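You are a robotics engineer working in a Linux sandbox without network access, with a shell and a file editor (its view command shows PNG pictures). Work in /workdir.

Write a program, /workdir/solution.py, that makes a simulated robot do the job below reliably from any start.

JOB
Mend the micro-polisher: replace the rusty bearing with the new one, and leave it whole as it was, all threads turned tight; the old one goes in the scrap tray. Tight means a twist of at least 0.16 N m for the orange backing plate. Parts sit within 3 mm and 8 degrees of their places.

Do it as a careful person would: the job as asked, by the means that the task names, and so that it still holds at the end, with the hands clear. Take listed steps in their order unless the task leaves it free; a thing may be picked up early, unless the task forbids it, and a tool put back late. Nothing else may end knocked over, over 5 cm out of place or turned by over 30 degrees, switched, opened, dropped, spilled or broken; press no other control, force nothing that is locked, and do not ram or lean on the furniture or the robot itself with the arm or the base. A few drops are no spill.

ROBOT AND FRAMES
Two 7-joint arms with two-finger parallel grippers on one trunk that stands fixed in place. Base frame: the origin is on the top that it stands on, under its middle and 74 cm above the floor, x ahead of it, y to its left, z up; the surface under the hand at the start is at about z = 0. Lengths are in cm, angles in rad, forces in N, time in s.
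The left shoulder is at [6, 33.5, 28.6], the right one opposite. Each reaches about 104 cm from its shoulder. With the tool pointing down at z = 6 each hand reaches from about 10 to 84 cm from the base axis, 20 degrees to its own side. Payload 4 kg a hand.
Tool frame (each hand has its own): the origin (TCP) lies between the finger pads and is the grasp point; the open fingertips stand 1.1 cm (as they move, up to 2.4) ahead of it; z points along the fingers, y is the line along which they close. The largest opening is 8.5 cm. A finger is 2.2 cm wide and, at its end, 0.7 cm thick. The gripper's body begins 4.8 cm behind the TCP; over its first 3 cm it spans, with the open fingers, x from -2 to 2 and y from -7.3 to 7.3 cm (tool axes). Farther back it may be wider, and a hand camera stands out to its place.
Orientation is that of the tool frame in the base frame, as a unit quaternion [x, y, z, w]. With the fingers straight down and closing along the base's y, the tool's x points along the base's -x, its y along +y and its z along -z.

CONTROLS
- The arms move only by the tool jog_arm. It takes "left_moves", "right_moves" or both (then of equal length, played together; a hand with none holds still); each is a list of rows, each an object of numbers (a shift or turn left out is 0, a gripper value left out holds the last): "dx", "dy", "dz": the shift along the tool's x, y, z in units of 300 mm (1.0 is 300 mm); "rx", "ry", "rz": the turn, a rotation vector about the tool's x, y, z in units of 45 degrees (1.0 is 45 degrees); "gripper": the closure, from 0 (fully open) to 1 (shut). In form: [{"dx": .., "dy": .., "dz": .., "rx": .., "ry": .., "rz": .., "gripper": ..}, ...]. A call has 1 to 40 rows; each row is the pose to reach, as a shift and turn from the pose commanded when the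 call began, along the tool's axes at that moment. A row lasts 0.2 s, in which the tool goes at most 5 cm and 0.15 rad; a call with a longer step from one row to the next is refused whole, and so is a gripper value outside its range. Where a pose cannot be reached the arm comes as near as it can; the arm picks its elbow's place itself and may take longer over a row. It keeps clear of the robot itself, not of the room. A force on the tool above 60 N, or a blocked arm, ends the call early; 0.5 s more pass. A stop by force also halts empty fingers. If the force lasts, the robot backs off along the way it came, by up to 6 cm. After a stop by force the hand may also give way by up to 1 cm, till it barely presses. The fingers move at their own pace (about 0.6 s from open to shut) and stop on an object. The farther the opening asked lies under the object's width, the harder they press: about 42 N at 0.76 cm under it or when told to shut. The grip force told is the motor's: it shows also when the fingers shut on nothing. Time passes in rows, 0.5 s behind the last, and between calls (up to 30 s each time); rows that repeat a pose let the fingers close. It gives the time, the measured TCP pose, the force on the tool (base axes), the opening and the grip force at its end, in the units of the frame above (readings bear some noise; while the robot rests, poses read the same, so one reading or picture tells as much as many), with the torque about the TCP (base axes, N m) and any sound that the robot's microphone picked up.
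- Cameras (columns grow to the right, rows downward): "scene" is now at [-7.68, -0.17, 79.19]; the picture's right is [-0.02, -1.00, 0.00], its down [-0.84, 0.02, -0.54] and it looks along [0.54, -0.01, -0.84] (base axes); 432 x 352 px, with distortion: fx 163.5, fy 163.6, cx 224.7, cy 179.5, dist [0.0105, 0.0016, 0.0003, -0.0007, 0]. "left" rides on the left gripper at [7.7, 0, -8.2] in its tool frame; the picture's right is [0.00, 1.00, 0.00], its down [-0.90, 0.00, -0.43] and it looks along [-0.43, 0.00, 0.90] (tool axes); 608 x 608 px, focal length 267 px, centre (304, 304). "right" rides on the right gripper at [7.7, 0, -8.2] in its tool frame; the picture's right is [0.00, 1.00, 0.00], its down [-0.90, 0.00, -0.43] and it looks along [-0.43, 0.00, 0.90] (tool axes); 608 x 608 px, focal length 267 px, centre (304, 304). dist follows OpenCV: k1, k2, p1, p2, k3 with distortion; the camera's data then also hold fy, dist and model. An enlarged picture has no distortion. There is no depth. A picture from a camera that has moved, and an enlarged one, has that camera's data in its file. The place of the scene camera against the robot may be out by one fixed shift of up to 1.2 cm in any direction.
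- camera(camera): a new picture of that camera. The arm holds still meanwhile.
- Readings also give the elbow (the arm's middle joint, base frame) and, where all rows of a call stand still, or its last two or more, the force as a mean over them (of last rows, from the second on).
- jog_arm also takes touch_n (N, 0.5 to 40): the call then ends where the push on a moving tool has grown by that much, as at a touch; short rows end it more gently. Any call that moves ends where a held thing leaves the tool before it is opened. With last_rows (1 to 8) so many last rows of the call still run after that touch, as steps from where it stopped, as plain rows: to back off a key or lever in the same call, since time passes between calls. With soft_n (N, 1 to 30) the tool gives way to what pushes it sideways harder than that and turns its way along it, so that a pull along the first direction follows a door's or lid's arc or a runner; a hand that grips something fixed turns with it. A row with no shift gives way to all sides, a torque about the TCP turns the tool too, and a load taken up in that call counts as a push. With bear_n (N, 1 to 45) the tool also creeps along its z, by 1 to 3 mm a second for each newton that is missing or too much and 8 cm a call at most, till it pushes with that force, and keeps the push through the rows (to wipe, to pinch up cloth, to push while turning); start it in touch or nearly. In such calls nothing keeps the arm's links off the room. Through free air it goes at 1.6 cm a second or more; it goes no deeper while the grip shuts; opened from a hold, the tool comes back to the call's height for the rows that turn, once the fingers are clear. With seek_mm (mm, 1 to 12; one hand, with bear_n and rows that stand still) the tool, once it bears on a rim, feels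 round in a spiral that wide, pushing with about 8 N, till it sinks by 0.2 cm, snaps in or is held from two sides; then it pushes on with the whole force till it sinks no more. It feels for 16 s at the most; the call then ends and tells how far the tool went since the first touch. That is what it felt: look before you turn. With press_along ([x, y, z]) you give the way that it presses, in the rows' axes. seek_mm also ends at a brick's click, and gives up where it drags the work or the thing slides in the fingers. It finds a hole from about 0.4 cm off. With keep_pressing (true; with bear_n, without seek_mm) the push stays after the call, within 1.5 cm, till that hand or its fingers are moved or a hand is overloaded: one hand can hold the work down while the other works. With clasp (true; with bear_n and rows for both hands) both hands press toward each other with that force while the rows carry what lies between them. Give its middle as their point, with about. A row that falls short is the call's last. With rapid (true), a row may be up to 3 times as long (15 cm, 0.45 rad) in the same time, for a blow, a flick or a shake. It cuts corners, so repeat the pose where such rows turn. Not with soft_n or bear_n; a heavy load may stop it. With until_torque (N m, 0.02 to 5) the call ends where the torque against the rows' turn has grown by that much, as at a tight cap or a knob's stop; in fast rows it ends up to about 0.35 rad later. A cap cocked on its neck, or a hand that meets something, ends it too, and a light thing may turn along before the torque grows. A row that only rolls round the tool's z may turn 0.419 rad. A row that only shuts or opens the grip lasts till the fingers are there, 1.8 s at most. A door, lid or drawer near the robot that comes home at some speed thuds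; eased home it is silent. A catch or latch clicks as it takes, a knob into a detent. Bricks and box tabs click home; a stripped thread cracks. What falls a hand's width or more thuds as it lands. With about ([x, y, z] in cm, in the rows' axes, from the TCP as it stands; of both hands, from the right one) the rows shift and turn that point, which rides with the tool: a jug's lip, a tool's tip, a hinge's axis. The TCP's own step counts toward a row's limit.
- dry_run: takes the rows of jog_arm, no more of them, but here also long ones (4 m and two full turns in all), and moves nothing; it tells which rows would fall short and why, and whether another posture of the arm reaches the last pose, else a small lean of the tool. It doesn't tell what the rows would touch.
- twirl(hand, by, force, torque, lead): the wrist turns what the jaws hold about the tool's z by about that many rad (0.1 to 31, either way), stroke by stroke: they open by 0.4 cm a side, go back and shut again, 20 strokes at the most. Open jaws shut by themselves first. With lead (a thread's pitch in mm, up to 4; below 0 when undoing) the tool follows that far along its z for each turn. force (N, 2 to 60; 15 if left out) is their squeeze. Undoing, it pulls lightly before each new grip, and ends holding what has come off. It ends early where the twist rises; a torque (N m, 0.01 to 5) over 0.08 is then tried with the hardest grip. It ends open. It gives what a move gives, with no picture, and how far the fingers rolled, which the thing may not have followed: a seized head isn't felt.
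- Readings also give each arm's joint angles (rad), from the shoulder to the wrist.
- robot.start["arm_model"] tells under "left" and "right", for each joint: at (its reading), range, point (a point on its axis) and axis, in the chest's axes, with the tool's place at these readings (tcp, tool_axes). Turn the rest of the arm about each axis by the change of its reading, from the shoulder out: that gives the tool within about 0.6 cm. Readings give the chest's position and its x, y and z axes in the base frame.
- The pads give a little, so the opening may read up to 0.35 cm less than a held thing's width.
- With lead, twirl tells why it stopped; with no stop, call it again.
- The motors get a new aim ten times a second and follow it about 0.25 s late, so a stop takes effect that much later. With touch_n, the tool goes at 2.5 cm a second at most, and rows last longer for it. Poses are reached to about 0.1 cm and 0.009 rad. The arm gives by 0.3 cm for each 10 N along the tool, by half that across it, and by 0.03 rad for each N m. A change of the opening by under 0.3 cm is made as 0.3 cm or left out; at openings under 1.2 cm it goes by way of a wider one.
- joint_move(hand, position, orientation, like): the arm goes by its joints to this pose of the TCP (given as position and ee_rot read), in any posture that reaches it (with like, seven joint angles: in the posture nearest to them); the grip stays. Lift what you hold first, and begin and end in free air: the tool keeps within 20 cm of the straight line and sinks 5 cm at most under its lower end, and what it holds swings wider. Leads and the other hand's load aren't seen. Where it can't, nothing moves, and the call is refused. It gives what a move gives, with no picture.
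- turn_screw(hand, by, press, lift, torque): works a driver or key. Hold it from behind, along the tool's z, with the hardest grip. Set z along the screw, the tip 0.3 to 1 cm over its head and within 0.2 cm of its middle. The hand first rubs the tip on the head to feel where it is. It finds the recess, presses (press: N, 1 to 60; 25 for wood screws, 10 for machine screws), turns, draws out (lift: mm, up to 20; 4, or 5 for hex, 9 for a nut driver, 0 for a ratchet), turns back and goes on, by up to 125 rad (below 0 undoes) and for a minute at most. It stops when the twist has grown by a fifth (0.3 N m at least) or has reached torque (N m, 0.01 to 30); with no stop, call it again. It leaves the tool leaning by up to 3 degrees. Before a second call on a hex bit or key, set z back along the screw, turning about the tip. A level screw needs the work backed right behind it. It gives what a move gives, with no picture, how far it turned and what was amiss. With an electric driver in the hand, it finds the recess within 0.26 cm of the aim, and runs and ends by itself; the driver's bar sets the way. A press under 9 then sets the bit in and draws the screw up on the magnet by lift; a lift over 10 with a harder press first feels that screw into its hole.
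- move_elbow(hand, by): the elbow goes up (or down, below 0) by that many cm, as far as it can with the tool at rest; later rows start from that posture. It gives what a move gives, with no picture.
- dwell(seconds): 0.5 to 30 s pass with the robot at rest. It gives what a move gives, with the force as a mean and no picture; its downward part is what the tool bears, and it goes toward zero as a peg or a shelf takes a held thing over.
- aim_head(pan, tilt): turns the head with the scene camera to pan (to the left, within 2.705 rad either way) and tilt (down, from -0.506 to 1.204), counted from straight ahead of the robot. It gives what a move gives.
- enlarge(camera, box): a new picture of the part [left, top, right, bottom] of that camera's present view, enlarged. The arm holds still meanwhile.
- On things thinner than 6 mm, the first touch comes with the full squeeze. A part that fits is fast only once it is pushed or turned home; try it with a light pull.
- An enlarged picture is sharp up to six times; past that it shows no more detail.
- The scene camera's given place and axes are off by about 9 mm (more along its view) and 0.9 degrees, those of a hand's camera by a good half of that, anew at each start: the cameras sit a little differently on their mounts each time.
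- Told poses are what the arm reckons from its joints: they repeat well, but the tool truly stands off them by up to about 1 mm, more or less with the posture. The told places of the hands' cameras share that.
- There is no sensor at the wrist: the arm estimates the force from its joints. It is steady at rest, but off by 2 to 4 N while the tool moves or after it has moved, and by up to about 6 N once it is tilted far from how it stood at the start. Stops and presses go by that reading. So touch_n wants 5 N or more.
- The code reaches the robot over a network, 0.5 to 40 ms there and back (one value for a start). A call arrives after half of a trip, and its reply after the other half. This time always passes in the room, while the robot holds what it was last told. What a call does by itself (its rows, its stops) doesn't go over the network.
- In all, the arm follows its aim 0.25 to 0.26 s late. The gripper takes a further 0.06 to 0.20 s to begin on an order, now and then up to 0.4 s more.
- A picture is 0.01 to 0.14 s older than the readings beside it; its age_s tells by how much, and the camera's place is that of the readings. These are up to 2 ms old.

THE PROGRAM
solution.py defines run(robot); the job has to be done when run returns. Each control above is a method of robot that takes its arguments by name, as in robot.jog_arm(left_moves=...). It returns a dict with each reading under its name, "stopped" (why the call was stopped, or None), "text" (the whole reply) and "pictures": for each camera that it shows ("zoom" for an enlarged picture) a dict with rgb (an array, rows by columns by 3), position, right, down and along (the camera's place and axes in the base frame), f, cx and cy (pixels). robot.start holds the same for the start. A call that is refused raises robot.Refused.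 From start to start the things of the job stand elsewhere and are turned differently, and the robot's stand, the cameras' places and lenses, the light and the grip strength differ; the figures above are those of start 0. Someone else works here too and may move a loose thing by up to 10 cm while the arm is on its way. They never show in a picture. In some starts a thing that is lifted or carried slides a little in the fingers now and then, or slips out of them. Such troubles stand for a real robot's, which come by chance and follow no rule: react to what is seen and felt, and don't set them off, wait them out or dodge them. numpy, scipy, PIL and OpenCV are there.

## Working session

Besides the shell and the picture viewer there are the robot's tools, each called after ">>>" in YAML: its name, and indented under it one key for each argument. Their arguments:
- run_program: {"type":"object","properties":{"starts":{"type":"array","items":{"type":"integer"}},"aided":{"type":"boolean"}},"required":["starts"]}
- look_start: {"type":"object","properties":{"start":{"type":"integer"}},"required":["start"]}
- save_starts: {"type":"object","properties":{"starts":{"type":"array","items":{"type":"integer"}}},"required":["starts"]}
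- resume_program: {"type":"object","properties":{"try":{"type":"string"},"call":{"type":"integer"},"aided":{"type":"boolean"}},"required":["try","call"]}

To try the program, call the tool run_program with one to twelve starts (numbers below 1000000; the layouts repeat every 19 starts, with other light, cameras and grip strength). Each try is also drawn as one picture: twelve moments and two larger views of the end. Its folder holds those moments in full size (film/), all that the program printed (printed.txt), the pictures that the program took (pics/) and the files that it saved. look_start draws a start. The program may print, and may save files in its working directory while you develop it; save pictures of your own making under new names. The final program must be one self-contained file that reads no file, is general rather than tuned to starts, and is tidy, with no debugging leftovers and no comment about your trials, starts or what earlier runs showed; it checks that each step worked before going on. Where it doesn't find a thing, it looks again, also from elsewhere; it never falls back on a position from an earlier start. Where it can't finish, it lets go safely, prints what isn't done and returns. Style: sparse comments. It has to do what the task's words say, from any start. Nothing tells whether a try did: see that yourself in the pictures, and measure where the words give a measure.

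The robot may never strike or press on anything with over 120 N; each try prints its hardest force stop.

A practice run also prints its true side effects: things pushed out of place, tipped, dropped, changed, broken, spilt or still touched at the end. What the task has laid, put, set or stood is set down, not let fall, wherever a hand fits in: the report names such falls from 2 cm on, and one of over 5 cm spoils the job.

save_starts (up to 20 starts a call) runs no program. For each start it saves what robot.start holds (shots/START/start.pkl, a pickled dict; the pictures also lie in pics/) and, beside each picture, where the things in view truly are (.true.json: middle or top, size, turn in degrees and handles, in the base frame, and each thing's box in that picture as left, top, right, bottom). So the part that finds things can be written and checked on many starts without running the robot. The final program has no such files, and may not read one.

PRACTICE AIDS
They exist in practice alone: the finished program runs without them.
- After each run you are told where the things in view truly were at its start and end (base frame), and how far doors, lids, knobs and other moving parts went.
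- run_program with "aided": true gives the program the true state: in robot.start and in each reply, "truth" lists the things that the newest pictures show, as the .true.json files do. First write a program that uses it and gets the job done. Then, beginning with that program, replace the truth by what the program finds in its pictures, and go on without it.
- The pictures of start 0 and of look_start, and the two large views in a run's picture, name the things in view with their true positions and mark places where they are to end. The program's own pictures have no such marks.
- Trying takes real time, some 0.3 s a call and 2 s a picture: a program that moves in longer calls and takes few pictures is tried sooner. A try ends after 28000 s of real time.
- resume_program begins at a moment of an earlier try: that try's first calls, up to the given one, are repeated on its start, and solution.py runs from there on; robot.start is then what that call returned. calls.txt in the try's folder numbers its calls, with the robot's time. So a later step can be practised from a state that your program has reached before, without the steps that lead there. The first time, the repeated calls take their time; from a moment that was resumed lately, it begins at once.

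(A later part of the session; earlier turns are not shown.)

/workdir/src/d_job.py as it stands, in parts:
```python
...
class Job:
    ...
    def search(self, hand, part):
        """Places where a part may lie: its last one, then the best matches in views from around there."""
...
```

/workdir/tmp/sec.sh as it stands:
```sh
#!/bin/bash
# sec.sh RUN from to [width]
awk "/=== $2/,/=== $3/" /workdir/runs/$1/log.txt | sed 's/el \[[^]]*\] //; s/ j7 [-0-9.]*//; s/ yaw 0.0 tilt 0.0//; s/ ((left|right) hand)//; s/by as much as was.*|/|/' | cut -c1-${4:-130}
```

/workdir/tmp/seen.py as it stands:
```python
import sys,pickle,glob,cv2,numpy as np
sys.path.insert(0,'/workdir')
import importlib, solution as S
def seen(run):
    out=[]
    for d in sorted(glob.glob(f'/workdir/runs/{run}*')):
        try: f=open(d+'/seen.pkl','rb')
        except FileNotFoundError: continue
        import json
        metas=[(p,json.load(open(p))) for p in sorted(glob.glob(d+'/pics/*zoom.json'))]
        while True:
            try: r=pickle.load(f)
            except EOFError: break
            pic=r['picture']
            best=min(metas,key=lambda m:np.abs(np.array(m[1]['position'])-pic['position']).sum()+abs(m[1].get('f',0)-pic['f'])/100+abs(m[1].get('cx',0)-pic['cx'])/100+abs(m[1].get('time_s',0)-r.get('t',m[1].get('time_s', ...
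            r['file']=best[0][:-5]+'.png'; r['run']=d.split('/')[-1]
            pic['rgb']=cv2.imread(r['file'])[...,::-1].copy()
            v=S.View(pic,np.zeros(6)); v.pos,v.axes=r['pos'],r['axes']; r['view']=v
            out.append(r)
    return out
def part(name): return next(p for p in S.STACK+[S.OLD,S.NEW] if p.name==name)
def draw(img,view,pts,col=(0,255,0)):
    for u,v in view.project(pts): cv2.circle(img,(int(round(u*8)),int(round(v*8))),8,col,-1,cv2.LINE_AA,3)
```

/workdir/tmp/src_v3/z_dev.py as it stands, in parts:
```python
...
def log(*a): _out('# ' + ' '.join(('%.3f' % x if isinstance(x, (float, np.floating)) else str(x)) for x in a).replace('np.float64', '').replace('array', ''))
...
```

```bash
cd /workdir; tmp/sec.sh 028_start40 "fit the counter" "zzz" 170 | head -150
```

```text
# === fit the counterweight
# take counterweight [55.31 -2.59]
 376 r 643 grip 5.8 -> [38.71  0.19 15.07] h-0.65 F[-0.4  0.9 -2.2] T-0.06 op 5.81/0  | z7.52 F1
 377 r 644 n2 -> [38.64  0.21 19.97] h-0.65 F[-0.2  1.4  0.4] T0.10 op 5.81/0  | z7.51 F1
# route 4.000 [3.91 3.62 3.4  3.1 ]
 378 r 645 n5 -> [55.41 -2.58 19.96] h-0.52 F[ 0.2  0.9 -0.1] T0.17 op 5.81/0  | z7.52 F0
 379 r 647 n4 -> [55.33 -2.55  7.06] h-0.52 F[0.4 1.5 0.6] T0.20 op 5.81/0  | z7.52 F0
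 380 r 648 n1 -> [55.34 -2.55  7.1 ] h-0.52 F[0.7 1.6 1. ] T0.20 op 5.81/0  | z7.52 F1
# sight 381 counterweight [55.34 -2.57  1.1 ] yaw -128.0 tilt 0.0 sc 0.57 
 382 r 649 n1 -> [54.96 -3.    7.12] h-0.63 F[1.1 1.7 0. ] T0.05 op 5.81/0  | z7.52 F1
 383 r 652 n10 touch=9 -> [55.04 -2.97  2.6 ] h-0.63 F[-1.6  1.5  1.9] T0.23 op 5.81/0  | z7.52 F0
 384 r 652 n1 -> [55.05 -2.98  2.53] h-0.63 F[-1.3  2.5  1.8] T0.25 op 5.81/0  | z7.52 F1
 385 r 654 grip 0.0 -> [55.05 -2.98  2.54] h-0.63 F[-0.1  1.   3.7] T0.18 op 3.81/42  | z7.52 F1
 386 r 655 n5 -> [55.   -3.03  5.54] h-0.63 F[ 0.7  1.1 -0.7] T-0.03 op 3.81/42  | z7.52 F1
 387 r 656 n4 -> [55.01 -3.08 20.07] h-0.63 F[0.9 0.9 0.2] T0.03 op 3.81/42  | z7.51 F1
# route 4.000 [4.  3.7 3.4 3.1]
 388 r 658 n5 -> [37.18  0.71 20.01] h-0.65 F[ 1.3  2.  -1. ] T0.04 op 3.81/42  | z7.51 F1
 389 r 659 n1 -> [37.22  0.7  19.98] h-0.65 F[ 1.2  1.9 -1.1] T0.04 op 3.81/42  | z7.51 F1
# mark spindle [39.17 -0.27 11.6 ] sc 0.34
 391 r 660 n1 -> [35.71  1.91 19.97] h-0.65 F[0.8 1.2 0.1] T0.11 op 3.81/42  | z7.51 F1
 392 r 661 n1 -> [35.7   1.92 19.94] h-0.65 F[ 0.7  1.8 -0.3] T0.11 op 3.81/42  | z7.51 F1
# mark spindle [38.66  0.24 11.6 ] sc 0.45
 394 r 662 n1 -> [35.7   1.92 19.95] h-0.65 F[ 0.6  1.8 -0.3] T0.11 op 3.81/42  | z7.51 F1
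# held 395 counterweight [35.88  2.41 18.32] yaw -128.9 tilt 0.0 sc 0.54 
# offset [ 0.14 -0.07  0.24] true None
 396 r 664 n2 -> [38.33 -0.16 15.25] h-0.65 F[-0.5  2.1  0. ] T0.09 op 3.81/42  | z7.52 F1
 397 r 668 n20 touch=5 -> [38.37 -0.08 12.83] h-0.65 F[-1.  -0.9  1.7] T-0.01 op 3.81/42 row 15 (right hand): TOUCH | z7.51 F1
# rests at 10.330
 398 r 672 n15 bear_=12 -> [38.36 -0.11 10.92] h-0.65 F[-1.4 -4.6 10.7] T0.24 op 3.81/42  | z7.52 F0
# pressed to 8.420
 399 r 673 grip 5.4 -> [38.35 -0.12 10.91] h-0.65 F[-0.3  1.   2.8] T0.20 op 5.41/0  | z7.52 F1
 400 r 674 n2 -> [38.62  0.3  14.69] h-0.65 F[ 0.4  1.4 -1.4] T0.03 op 5.41/0  | z7.52 F1
 401 r 675 n1 -> [38.71  0.22 15.12] h-0.65 F[ 0.2  1.1 -0.1] T-0.19 op 5.41/0  | z7.52 F1
 402 r 675 n1 -> [38.69  0.23 15.1 ] h-0.65 F[ 0.1  1.1 -0.1] T-0.19 op 5.41/0  | z7.52 F1
# mark spindle [38.7   0.19 11.6 ] sc 0.50
# inspect 403 counterweight [38.72  0.22  9.57] yaw -129.5 tilt 0.0 sc 0.38 
# === fit the spacer
# take spacer [ 38. -10.]
 404 r 678 grip 4.2 -> [38.69  0.22 15.09] h-0.65 F[ 0.   1.  -0.1] T-0.19 op 4.22/0  | z7.52 F1
 405 r 679 n2 -> [38.65  0.21 19.93] h-0.65 F[ 1.2  1.4 -0.9] T0.09 op 4.22/0  | z7.52 F1
# route 4.000 [4.  3.7 3.4 3.1]
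 406 r 681 n9 -> [38.   -9.98 20.02] h0.52 F[1.5 0.8 0.6] T0.13 op 4.22/0  | z7.52 F1
 407 r 683 n4 -> [37.91 -9.97  6.92] h0.52 F[0.6 0.6 2.3] T0.15 op 4.22/0  | z7.52 F1
 408 r 684 n1 -> [37.93 -9.98  6.96] h0.52 F[0.6 0.6 2.1] T0.15 op 4.22/0  | z7.52 F1
# sight 409 spacer [ 38.03 -10.04   1.  ] sc 0.70 
 410 r 685 n1 -> [ 38.04 -10.03   6.94] h0.52 F[0.4 2.2 2.1] T0.15 op 4.22/0  | z7.52 F1
 411 r 687 n9 touch=9 -> [ 38.02 -10.05   2.75] h0.52 F[0.7 2.6 2.9] T0.34 op 4.22/0  | z7.52 F1
 412 r 688 n1 -> [ 38.01 -10.07   2.68] h0.52 F[1.1 3.  2.7] T0.27 op 4.22/0  | z7.52 F1
 413 r 689 grip 0.0 -> [ 38.01 -10.07   2.68] h0.52 F[1.1 2.9 2.8] T0.27 op 2.18/42  | z7.52 F1
 414 r 690 n5 -> [ 38.04 -10.05   5.7 ] h0.52 F[ 0.8  0.7 -0.5] T-0.08 op 2.18/42  | z7.52 F1
 415 r 692 n4 -> [ 38.08 -10.14  20.11] h0.52 F[ 0.7  1.2 -0.6] T0.11 op 2.18/42  | z7.52 F1
# route 4.000 [4.  3.7 3.4 3.1]
 416 r 694 n9 -> [37.55  1.1  20.02] h-0.66 F[1.3 1.6 1. ] T0.11 op 2.18/42  | z7.51 F1
 417 r 695 n1 -> [37.54  1.11 20.  ] h-0.66 F[1.  0.9 2.2] T0.13 op 2.18/41  | z7.51 F1
# mark spindle [38.67  0.17 11.6 ] sc 0.58
 419 r 696 n1 -> [37.54  1.11 20.01] h-0.66 F[1.  1.  2.2] T0.14 op 2.18/42  | z7.51 F1
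# held 420 spacer [37.15  1.39 17.54] yaw -128.9 tilt -8.6 sc 0.38 
# offset [ 0.39 -0.28  0.84] true None
 421 r 697 n2 -> [38.59  0.35 15.45] h-0.66 F[0.7 1.8 2.5] T0.24 op 2.18/42  | z7.52 F1
 422 r 701 n19 touch=5 -> [38.65  0.27 12.9 ] h-0.66 F[ 3.3 -0.1 -0.5] T0.16 op 2.18/42 row 16 (right hand): TOUCH | z7.51 F1
# rests at 10.256
 423 r 705 n15 bear_=12 -> [38.65  0.28 12.17] h-0.66 F[ 1.6 -0.9 12.1] T0.24 op 2.18/42  | z7.51 F0
# pressed to 9.526
 424 r 706 grip 3.8 -> [38.65  0.28 12.17] h-0.66 F[-0.5  2.2  1. ] T0.23 op 3.84/0  | z7.51 F1
 425 r 707 n1 -> [38.52  0.21 14.53] h-0.66 F[-1.1  1.1  0.2] T0.14 op 3.84/0  | z7.51 F1
 426 r 708 n1 -> [38.75  0.16 15.11] h-0.66 F[0.4 1.1 0.7] T-0.10 op 3.84/0  | z7.52 F1
 427 r 708 n1 -> [38.72  0.15 15.08] h-0.66 F[0.3 1.  0.7] T-0.10 op 3.84/0  | z7.52 F1
# mark spindle [36.96  2.88 11.6 ] sc 0.63
# inspect 428 spacer [36.96  2.88 11.63] yaw -128.9 tilt 0.0 sc 0.22 
# askew 428 spacer [36.51  3.36 10.9 ] yaw -128.9 tilt 40.1 sc 0.28 
 429 r 712 n2 -> [36.94  2.86 17.6 ] h-0.66 F[0.  0.4 0.2] T-0.12 op 3.84/0  | z7.51 F1
 430 r 712 n1 -> [36.94  2.84 17.56] h-0.66 F[0.  0.3 0.3] T-0.13 op 3.84/0  | z7.51 F1
# mark spindle [35.53  4.71 11.6 ] sc 0.63
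# inspect 431 spacer [35.52  4.7  11.19] yaw -128.9 tilt 0.0 sc 0.28 
# askew 431 spacer [34.75  5.3   9.87] yaw -128.9 tilt -12.7 sc 0.31 
# take spacer [35.53  4.71]
 432 l 715 n3 -> [43.82  6.93  7.51] h0.89 F[-1.6  0.8  0.6] T0.20 op 2.45/0 
 433 l 717 n5 -> [43.85  6.9   7.49] h0.89 F[-3.4  2.  12.3] T0.20 op 2.48/2 
 434 l 718 n5 -> [43.82  6.92  7.48] h0.89 F[-3.7  2.8 18.2] T0.18 op 2.48/2 
 435 r 720 n1 -> [36.96  2.86 19.89] h-0.66 F[-1.6  0.4  1.6] T0.06 op 3.84/0  | z7.47 F18
 436 r 721 n1 -> [35.57  4.64 20.06] h-0.65 F[0.9 1.2 0.2] T0.11 op 3.84/0  | z7.47 F18
 437 r 722 n2 -> [35.57  4.7  15.15] h-0.65 F[2.1 1.6 2.3] T0.15 op 3.84/0  | z7.47 F18
 438 r 723 n1 -> [35.56  4.69 15.18] h-0.65 F[2.1 1.6 1.9] T0.14 op 3.84/0  | z7.47 F18
# mark spindle [35.5   5.05 11.6 ] sc 0.63
# inspect 439 spacer [35.5   5.05 11.65] yaw -128.9 tilt 0.0 sc 0.24 
# askew 439 spacer [34.73  5.53 10.01] yaw -128.9 tilt -12.3 sc 0.27 
 440 r 726 n1 -> [35.46  5.04 17.59] h-0.65 F[0.2 1.8 0. ] T0.01 op 3.84/0  | z7.47 F18
 441 r 726 n1 -> [35.46  5.05 17.59] h-0.65 F[0.3 1.8 0.1] T0.02 op 3.84/0  | z7.47 F18
# mark spindle [34.94  5.64 11.6 ] sc 0.58
# inspect 442 spacer [35.01  5.73 11.19] yaw -128.9 tilt 0.0 sc 0.26 
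# askew 442 spacer [34.4   6.27  9.87] yaw -128.9 tilt 9.2 sc 0.29 
 443 r 730 grip 4.2 -> [35.46  5.04 17.6 ] h-0.65 F[0.1 1.8 0.2] T0.01 op 4.25/0  | z7.47 F18
 444 r 731 n1 -> [35.5   5.08 20.04] h-0.65 F[-1.2  1.   0.1] T0.04 op 4.25/0  | z7.47 F18
 445 r 732 n1 -> [35.46  4.72 19.99] h-0.52 F[1.5 0.7 0.9] T0.11 op 4.25/0  | z7.47 F18
 446 r 732 n1 -> [35.47  4.72 19.96] h-0.52 F[1.5 0.8 0.8] T0.12 op 4.25/0  | z7.47 F18
# search 447 spacer [36.45  0.31  1.  ] sc 0.51 
 448 r 735 n4 -> [36.45  0.31 19.98] h-1.05 F[-0.6  4.1  1. ] T0.14 op 4.25/0  | z7.47 F18
 449 r 737 n4 -> [37.76  1.27 11.52] h-1.04 F[-0.8  1.5  5.7] T0.00 op 5.44/1 row 4 (right hand): the force on the tool pas | z7.49 F1
 450 r 739 n7 -> [37.69  1.3  37.95] h-1.04 F[-0.5  1.5  0. ] T0.17 op 5.17/0  | z7.49 F0
 451 r 741 grip 8.5 -> [37.69  1.3  37.95] h-1.04 F[-0.5  1.3  0.1] T0.16 op 8.53/0  | z7.49 F0
 452 r 747 swing -> [ 48.01 -34.95  57.95] h0.00 F[-1.9  3.6  0.1] T-0.32 op 8.53/0  | z7.49 F1
 453 l 750 n10 -> [43.8   6.91 11.41] h0.89 F[-0.8  0.7 -1.1] T0.04 op 2.41/0 
 454 l 752 n7 -> [43.7   7.03 37.93] h0.89 F[-2.6 -0.9 -1.2] T0.17 op 2.41/0 
 455 l 753 grip 8.5 -> [43.78  6.97 37.92] h0.89 F[-1.8 -0.2 -1.3] T0.25 op 8.47/0 
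 456 l 758 swing -> [47.96 35.01 58.02] h0.00 F[-1.4  0.1  0.3] T0.14 op 8.47/0 
# take spacer [35.53  4.71]
 457 r 759 grip 4.2 -> [ 48.02 -34.93  57.93] h0.00 F[-2.   3.8  0. ] T-0.34 op 4.22/0 
 458 r 763 swing -> [35.51  4.73 37.86] h0.00 F[-0.6  0.8 -0.1] T0.18 op 4.15/0 
 459 r 765 n5 -> [35.54  4.77 20.05] h0.00 F[0.4 0.8 2.5] T0.05 op 4.22/0 
 460 r 766 n1 -> [35.54  4.75 20.02] h0.00 F[0.4 0.8 2.4] T0.05 op 4.22/0 
# search 461 spacer [35.53 -2.25  1.  ] sc 0.46 
 462 r 770 n10 -> [35.59 -2.32 19.89] h-1.31 F[-0.1  2.   1.5] T0.23 op 4.22/0 
 463 r 772 n4 -> [36.38 -2.    8.39] h-1.32 F[ 7.1 -0.5 25.5] T0.03 op 4.93/9 
 464 r 772 n1 -> [36.25 -2.01  8.33] h-1.32 F[10.9 -3.8 50.5] T-0.22 op 5.13/17 
 465 r 773 n1 -> [36.18 -2.2   8.32] h-1.32 F[ 0.  -1.3  5.2] T0.14 op 6.56/3 row 1 (right hand): the force on the tool pas
 466 r 776 n8 -> [36.29 -1.9  37.93] h-1.32 F[1.1 0.9 0.5] T-0.02 op 5.24/0 
 467 r 776 n1 -> [36.26 -2.16 37.97] h-1.32 F[1.4 1.8 0.2] T0.03 op 5.24/0 
 468 r 778 grip 8.5 -> [36.25 -2.2  38.01] h-1.32 F[0.8 1.6 0.8] T0.04 op 8.53/0 
 469 r 785 swing -> [ 48.02 -35.03  57.99] h-0.01 F[-1.8  1.6 -0.9] T-0.10 op 8.53/0 
# take spacer [35.53  4.71]
 470 l 786 grip 4.2 -> [47.97 35.   58.  ] h0.00 F[-2.1  0.5  0.3] T0.14 op 4.25/0 
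 471 l 789 swing -> [35.48  4.71 37.99] h-0.00 F[-2.1  0.8  1.4] T0.19 op 4.25/0 
 472 l 791 n5 -> [35.55  4.73 19.99] h-0.00 F[-1.5  1.   0.3] T0.16 op 4.25/0 
 473 l 792 n1 -> [35.54  4.75 19.98] h-0.00 F[-1.4  0.7  0. ] T0.18 op 4.25/0 
# search 474 spacer [36.46 -2.3   1.  ] sc 0.46 
 475 l 795 n8 -> [36.4  -2.33 19.93] h-1.05 F[-1.1  2.5 -0.7] T0.06 op 4.25/0 
 476 l 796 n4 -> [37.28 -2.3   8.45] h-1.04 F[ 4.8  6.2 25.4] T0.21 op 5.00/10 
 477 l 797 n1 -> [37.17 -2.4   8.33] h-1.04 F[11.7 10.1 46.8] T0.09 op 5.24/19 
 478 l 798 n1 -> [37.02 -2.64  8.45] h-1.05 F[-2.5  0.1  6.3] T0.04 op 6.09/2 row 1 (left hand): the force on the tool pass
# TROUBLE Traceback (most recent call last):
  File "solution.py", line 1088, in fetch
    self.hand_over(self.worker, part)
    ~~~~~~~~~~~~~~^^^^^^^^^^^^^^^^^^^
  File "solution.py", line 1081, in hand_over
    self.bring(hand, part, partial(self.park, hand, self.worker))
    ~~~~~~~~~~^^^^^^^^^^^^^^^^^^^^^^^^^^^^^^^^^^^^^^^^^^^^^^^^^^^
  File "solution.py", line 1077, in bring
    raise Trouble(f'the {part.name} could not be brought to its place')
<run_path>.Trouble: the spacer could not be brought to its place

During handling of the above exception, another exception occurred:

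Traceback (most recent call last):
  File "solution.py", line 1382, in run
    step()
    ~~~~^^
  File "solution.py", line 1331, in fit
    self.bring(self.worker, part, partial(self.put_on, part, correction))
    ~~~~~~~~~~^^^^^^^^^^^^^^^^^^^^^^^^^^^^^^^^^^^^^^^^^^^^^^^^^^^^^^^^^^^
  File "solution.py", line 1074, in bring
```

```bash
cd /workdir && grep "^# plan\|^# survey" runs/028_start44/log.txt; awk '/=== fit the bearing cover/,/zzz/' runs/028_start44/log.txt | cut -c1-190 | head -60
```

```text
# survey (([43.04, -0.8 ]), (0.16100000000000003), np.float32(0.8214423)) (([68.6 ,  8.35]), 0.0, np.float32(0.9072645)) (([58.  , -5.25]), 0.0, np.float32(0.94750327))
# plan left holds (0.45, 0.0) flaw 0.11 room 9.1 heading 1.211
# plan merit 9.807 ['rusty bearing']
# plan right holds (0.45, 0.0) flaw 0.01 room 11.1 heading -0.889
# plan merit 11.171 []
# plan right holds (0.45, 0.0) flaw 0.01 room 11.1 heading -0.889
# plan merit 11.171 []
# === fit the bearing cover
# take bearing cover [28. 15.]
 315 l 534 grip 6.3 -> [43.03 -0.35 15.01] h-0.89 j7 -0.06 el [26 19 63] F[0.3 1.3 0.2] T-0.17 op 6.26/0  | z7.52 F-0
 316 l 535 n2 -> [43.05 -0.33 20.08] h-0.89 j7 -0.07 el [24 21 65] F[ 0.6  1.5 -0.7] T-0.16 op 6.26/0  | z7.52 F-1
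# route 4.000 [3.14 2.85 3.4  3.1 ]
 317 l 537 n2 -> [49.94  0.9  20.02] h-0.89 j7 -0.18 el [28 20 62] F[-1.8  1.2 -0.4] T-0.18 op 6.26/0  | z7.52 F-0
 318 l 539 n7 -> [27.98 15.11 19.99] h-0.79 j7 -0.07 el [10 32 70] F[ 1.1  0.7 -1.1] T-0.27 op 6.26/0  | z7.52 F-0
 319 l 540 n4 -> [28.   14.97  7.44] h-0.79 j7 0.06 el [20 25 67] F[-0.2  0.8  0.1] T-0.32 op 6.26/0  | z7.52 F-1
 320 l 542 n1 -> [28.1  14.96  7.38] h-0.79 j7 0.06 el [20 25 67] F[-0.2  1.   0.8] T-0.31 op 6.26/0  | z7.52 F-0
# sight 321 bearing cover [27.88 16.25  1.4 ] yaw 0.0 tilt 0.0 sc 0.07 
 322 l 544 n4 -> [28.09 15.06 20.  ] h-0.79 j7 -0.08 el [10 32 71] F[-0.1  2.   1.2] T-0.22 op 6.26/0  | z7.52 F-0
 323 l 544 n1 -> [28.09 15.05 19.96] h-0.79 j7 -0.08 el [10 32 70] F[0.1 1.6 1.1] T-0.22 op 6.26/0  | z7.52 F-0
# search 324 bearing cover [23.47 19.77  1.4 ] yaw 0.0 tilt 0.0 sc 0.77 
# search 324 bearing cover [30.19 23.15  1.4 ] yaw 0.0 tilt 0.0 sc 0.15 
 325 l 549 n14 -> [28.05 14.99 19.97] h1.05 j7 1.73 el [10 31 70] F[-0.1  1.8 -0.7] T-0.17 op 6.26/0  | z7.52 F-0
 326 l 550 n1 -> [28.06 14.99 19.98] h1.04 j7 1.73 el [10 31 70] F[-0.3  1.9 -0.5] T-0.17 op 6.26/0  | z7.52 F-0
# search 327 bearing cover [28.54 25.45  1.4 ] yaw 0.0 tilt 0.0 sc 0.11 
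# search 327 bearing cover [28.92 22.47  1.4 ] yaw 0.0 tilt 0.0 sc 0.07 
# route 4.000 [ 3.83 -0.22  1.35  2.05]
 328 l 552 n3 -> [19.54  9.56 20.02] h1.04 j7 2.11 el [ 8 31 71] F[ 0.6  1.3 -0.4] T-0.19 op 6.26/0  | z7.52 F-0
 329 l 552 n1 -> [19.61  9.55 20.05] h1.04 j7 2.10 el [ 8 31 71] F[0.1 1.7 0. ] T-0.18 op 6.26/0  | z7.52 F-0
# search 330 bearing cover [26.41 -4.64  1.4 ] yaw 0.0 tilt 0.0 sc 0.15 
# search 330 bearing cover [21.68 -6.29  1.4 ] yaw 0.0 tilt 0.0 sc 0.19 
# route 4.000 [ 4.   -0.22  1.34  2.03]
 331 l 556 n4 -> [33.4   6.58 19.98] h1.04 j7 1.85 el [16 26 69] F[-0.2  3.6 -0.6] T-0.22 op 6.26/0  | z7.52 F-0
 332 l 557 n1 -> [33.41  6.57 19.98] h1.04 j7 1.85 el [16 26 69] F[-0.2  3.6 -0.6] T-0.22 op 6.26/0  | z7.52 F-0
# search 333 bearing cover [43.58 -1.88  1.4 ] yaw 0.0 tilt 0.0 sc 0.20 
# search 333 bearing cover [41.58  0.53  1.4 ] yaw 0.0 tilt 0.0 sc 0.18 
# route 2.800 [2.8 2.5 2.2 1.9]
 334 l 560 n4 -> [36.47 20.31 19.94] h1.57 j7 1.95 el [14 30 70] F[ 0.8  1.6 -0.9] T-0.21 op 6.26/0  | z7.52 F-0
 335 l 562 n1 -> [36.46 20.44 19.93] h1.57 j7 1.94 el [14 30 70] F[0.9 2.1 0.6] T-0.22 op 6.26/0  | z7.52 F-0
# search 336 bearing cover [47.74 23.32  1.4 ] yaw 0.0 tilt 0.0 sc 0.13 
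# search 336 bearing cover [30.75 26.99  1.4 ] yaw 0.0 tilt 0.0 sc 0.20 
# route 3.931 [2.07 2.49 2.19 1.89]
 337 l 567 n18 -> [43.08 -0.26 20.02] h-0.90 j7 0.07 el [27 24 64] F[ 0.2  1.7 -0.5] T-0.27 op 6.26/0  | z7.52 F-0
 338 l 572 n18 -> [22.59 23.48 20.01] h1.57 j7 2.05 el [ 1 36 70] F[ 0.2 -0.8  0.2] T-0.29 op 6.26/0  | z7.52 F-0
 339 l 572 n1 -> [22.61 23.44 20.  ] h1.56 j7 2.05 el [ 1 36 70] F[-0.1 -0.8 -0.3] T-0.30 op 6.26/0  | z7.52 F0
# search 340 bearing cover [31.87 23.17  1.4 ] yaw 0.0 tilt 0.0 sc 0.11 
# search 340 bearing cover [29.31 27.28  1.4 ] yaw 0.0 tilt 0.0 sc 0.10 
# route 2.000 [2.  1.7 1.4 1.1]
 341 l 576 n5 -> [36.14 33.16 19.96] h1.57 j7 1.52 el [11 33 70] F[ 0.7  1.7 -0.4] T-0.20 op 6.26/0  | z7.52 F-0
 342 l 578 n1 -> [36.25 33.25 19.92] h1.57 j7 1.52 el [11 33 70] F[-0.9  0.2 -2.1] T-0.19 op 6.26/0  | z7.52 F-0
# search 343 bearing cover [30.85 41.76  1.4 ] yaw 0.0 tilt 0.0 sc 0.14 
# search 343 bearing cover [36.76 40.34  1.4 ] yaw 0.0 tilt 0.0 sc 0.10 
# route 0.922 [0.92 0.62 0.32 0.02]
 344 l 582 n8 -> [16.06 25.63 20.  ] h1.17 j7 1.68 el [-7 39 68] F[0.7 1.5 0. ] T-0.29 op 6.26/0 out of reach | z7.52 F0
 345 l 584 n5 -> [16.2  25.68 29.97] h1.17 j7 1.61 el [-11  39  66] F[ 1.   1.8 -0.8] T-0.27 op 6.26/0 row 5 (left hand): the arm was blocked (upper | z7.52 F-0
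# TROUBLE Traceback (most recent call last):
  File "solution.py", line 1382, in run
    step()
    ~~~~^^
  File "solution.py", line 1331, in fit
    self.bring(self.worker, part, partial(self.put_on, part, correction))
    ~~~~~~~~~~^^^^^^^^^^^^^^^^^^^^^^^^^^^^^^^^^^^^^^^^^^^^^^^^^^^^^^^^^^^
  File "solution.py", line 1074, in bring
    self.fetch(part)
    ~~~~~~~~~~^^^^^^
  File "solution.py", line 1086, in fetch
    self.let_go()
    ~~~~~~~~~~~^^
```

View /workdir/runs/028_start40/film.png

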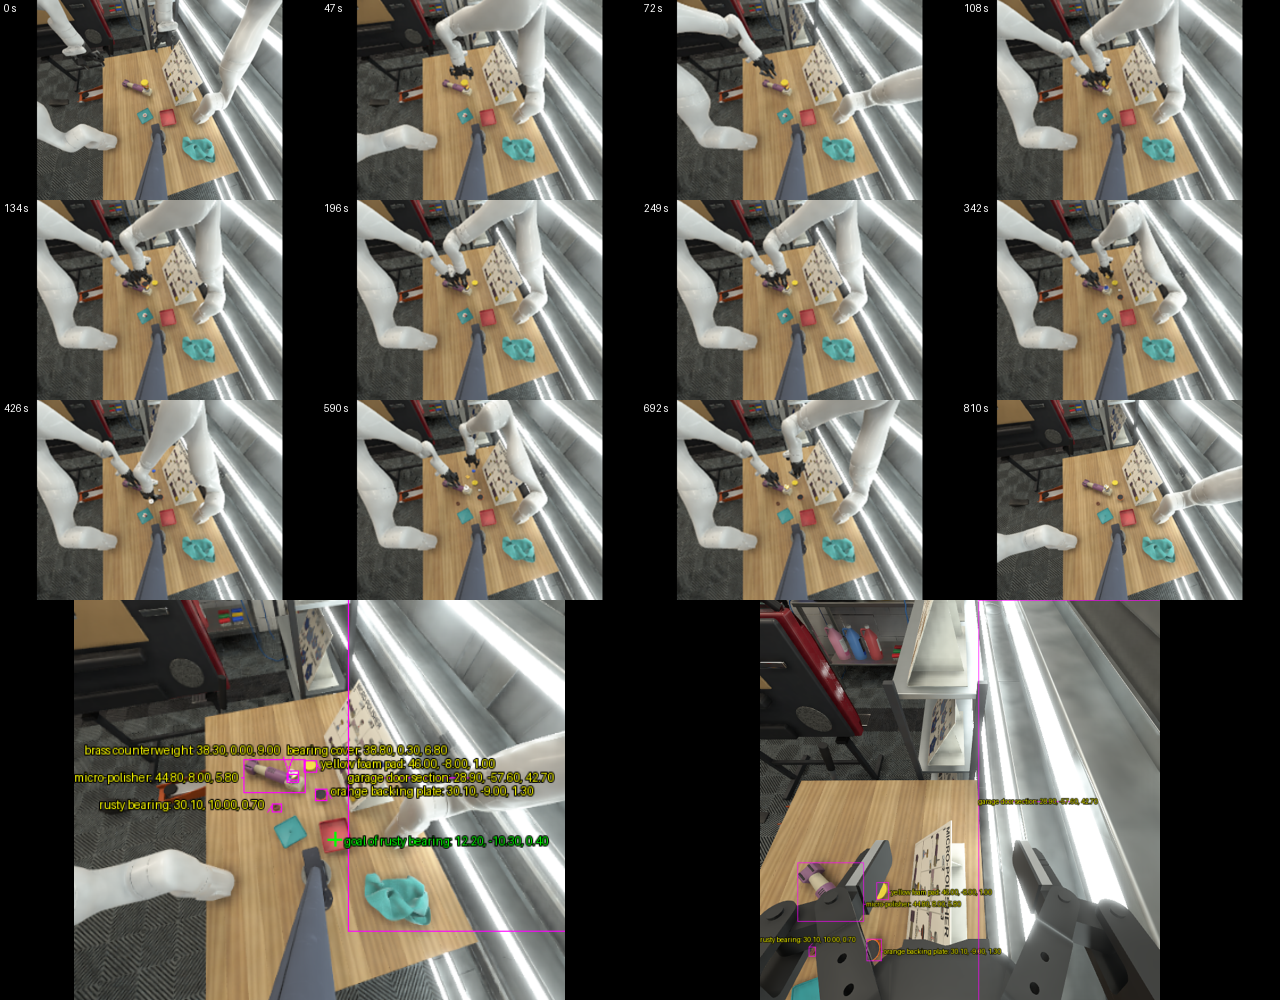

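View /workdir/runs/028_start44/film.png

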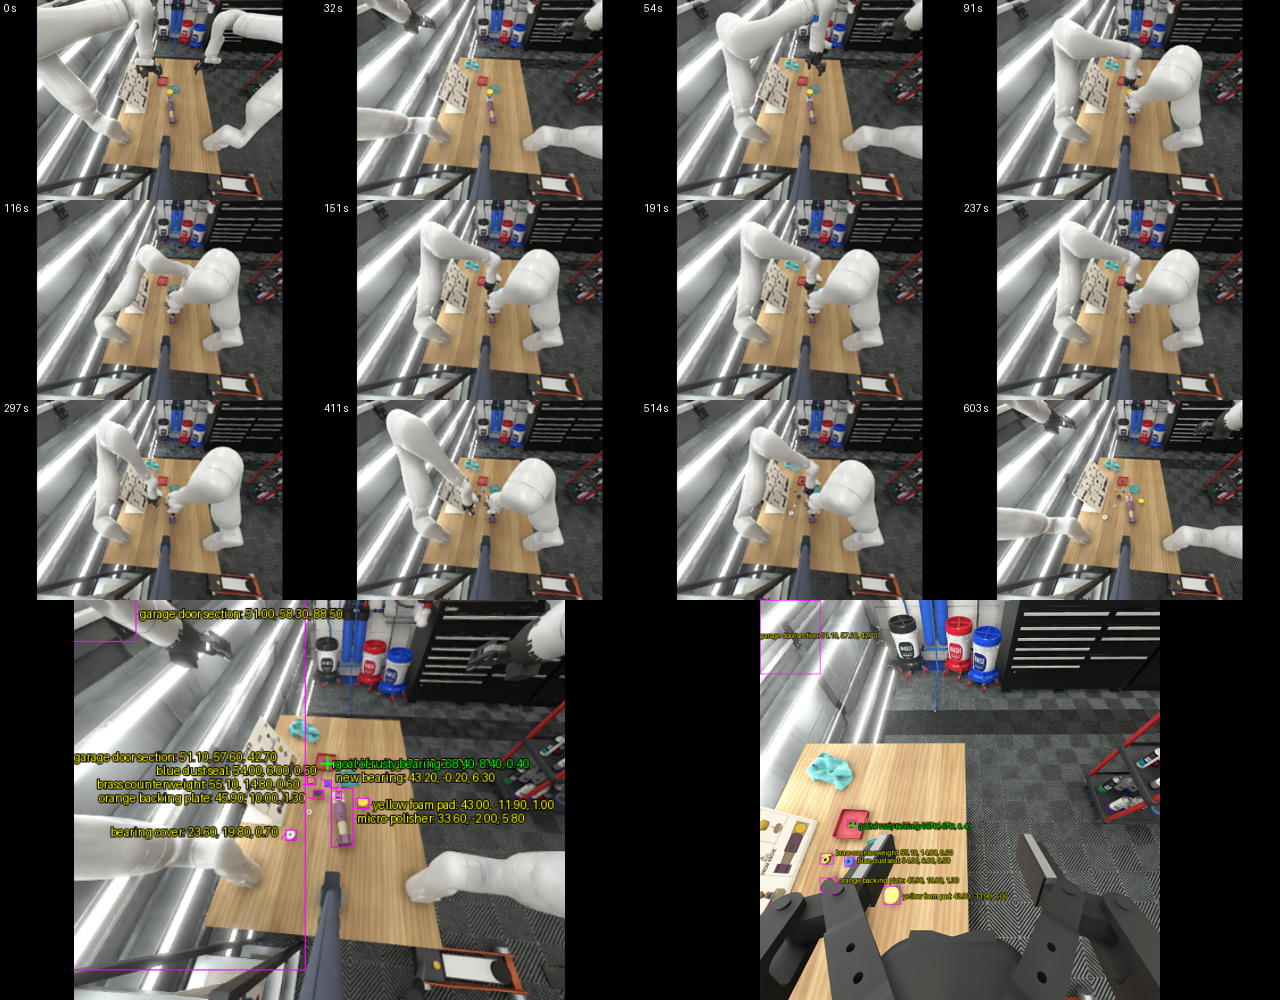

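```bash
cd /workdir && for d in runs/02[5-8]*; do python - $d <<'EOF'
import sys,re,numpy as np
E=[]
for l in open(sys.argv[1]+'/log.txt'):
    m=re.search(r'^ *\d+ ([lr]) .*-> \[([^\]]*)\].* el \[([^\]]*)\]',l)
    if m: E.append((np.array(m.group(3).split(),float),np.array(m.group(2).split(),float)))
e=min(E,key=lambda e:e[0][0]); f=max(E,key=lambda e:abs(e[0][1])); print(sys.argv[1],e,f)
EOF
done; cat tmp/show.py | head -30; grep -c . runs/028_start40/calls.txt; sed -n 425,430p runs/028_start40/calls.txt | cut -c1-200; ls runs/028_start40/pics | tail -30 | head -12
```

```text
runs/025_start14 (array([ -7., -33.,  69.]), array([ 47.93, -35.01,  58.03])) (array([-2., 43., 68.]), array([27.97, 16.01, 42.01]))
runs/025_start16 (array([-6., 32., 69.]), array([47.95, 35.03, 58.03])) (array([21., 43., 67.]), array([47.21, 26.99, 42.09]))
runs/025_start18 (array([ -7., -33.,  69.]), array([ 47.98, -35.  ,  58.03])) (array([-2., 43., 68.]), array([27.92, 16.02, 41.99]))
runs/025_start3 (array([-6., 31., 69.]), array([48.02, 35.01, 58.05])) (array([23., 49., 64.]), array([39.38, 23.74, 42.03]))
runs/026_start24 (array([-7., 33., 69.]), array([47.97, 35.04, 58.04])) (array([-2., 43., 69.]), array([28.02, 15.97, 42.01]))
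runs/026_start29 (array([-6., 32., 69.]), array([48.03, 35.  , 57.98])) (array([14., 48., 67.]), array([37.01, 27.42, 41.98]))
runs/026_start33 (array([-6., 33., 69.]), array([47.99, 35.01, 58.06])) (array([-2., 43., 69.]), array([28.01, 16.04, 41.99]))
runs/026_start37 (array([ -7., -32.,  69.]), array([ 47.98, -35.03,  58.01])) (array([14., 52., 65.]), array([40.35, 36.45, 42.02]))
runs/027_start40 (array([-7., 33., 69.]), array([48.02, 35.05, 58.  ])) (array([-2., 43., 68.]), array([27.95, 16.02, 42.05]))
runs/027_start44 (array([ -7., -33.,  69.]), array([ 47.96, -34.99,  58.03])) (array([-2., 43., 69.]), array([28.01, 16.  , 42.02]))
runs/027_start47 (array([-6., 33., 69.]), array([47.99, 34.98, 57.99])) (array([ 20., -46.,  66.]), array([ 45.88, -29.01,  42.02]))
runs/027_start51 (array([ -7., -33.,  69.]), array([ 47.96, -35.02,  58.02])) (array([22., 45., 66.]), array([47.05, 27.27, 42.09]))
runs/028_start40 (array([ -7., -33.,  69.]), array([ 47.94, -34.99,  58.01])) (array([-2., 43., 69.]), array([27.93, 16.05, 42.03]))
runs/028_start42 (array([-6., 32., 69.]), array([48.  , 35.01, 57.96])) (array([ 14., -54.,  64.]), array([ 39.81, -37.06,  42.11]))
runs/028_start44 (array([-12.,  39.,  66.]), array([16.21, 25.7 , 38.04])) (array([-2., 43., 68.]), array([27.94, 16.05, 42.02]))
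runs/028_start45 (array([-7., 33., 69.]), array([47.99, 34.99, 57.98])) (array([ 20., -47.,  66.]), array([ 45.67, -29.39,  42.07]))
import sys; sys.path.insert(0,'tmp')
from seen import *
# show.py out.png cols size run:tag:part[:idx,idx] ...
ims=[]
for spec in sys.argv[4:]:
    run,tag,pn,*idx=spec.split(':')
    rs=[r for r in seen(run) if r['run']==run and r['tag']==tag and pn in r['part']]
    if idx: rs=[rs[int(i)] for i in idx[0].split(',')]
    for r in rs:
        v=r['view']; p=part(r['part']); img=v.rgb[...,::-1].copy(); pos=r['seen'][0]
        draw(img,v,pos+S.outline(p,S.direction(v.pos-pos))[:,:3])
        img=cv2.resize(img,(int(sys.argv[3]),)*2,interpolation=cv2.INTER_AREA)
        cv2.putText(img,'%s %s %d %.2f'%(run[4:],tag,r['call'],r['seen'][3]),(4,16),0,.5,(0,0,255),1); ims.append(img)
c=int(sys.argv[2])
while len(ims)%c: ims.append(ims[0]*0)
cv2.imwrite(sys.argv[1],np.vstack([np.hstack(ims[i:i+c]) for i in range(0,len(ims),c)]))
486
425 707.1 s jog_arm
426 707.8 s jog_arm
427 708.5 s jog_arm
428 708.6 s enlarge
429 711.6 s jog_arm
430 712.4 s jog_arm
428_zoom.json
428_zoom.png
438_zoom.json
438_zoom.png
441_zoom.json
441_zoom.png
443_zoom.json
443_zoom.png
451_zoom.json
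451_zoom.png
457_zoom.json
457_zoom.png
```

```bash
cd /workdir && python tmp/show.py tmp/a.png 3 420 028_start40:inspect:spacer:0,1,2 028_start40:search:spacer:0,1 028_start40:inspect:counter:1
```

```text
(no output)
```

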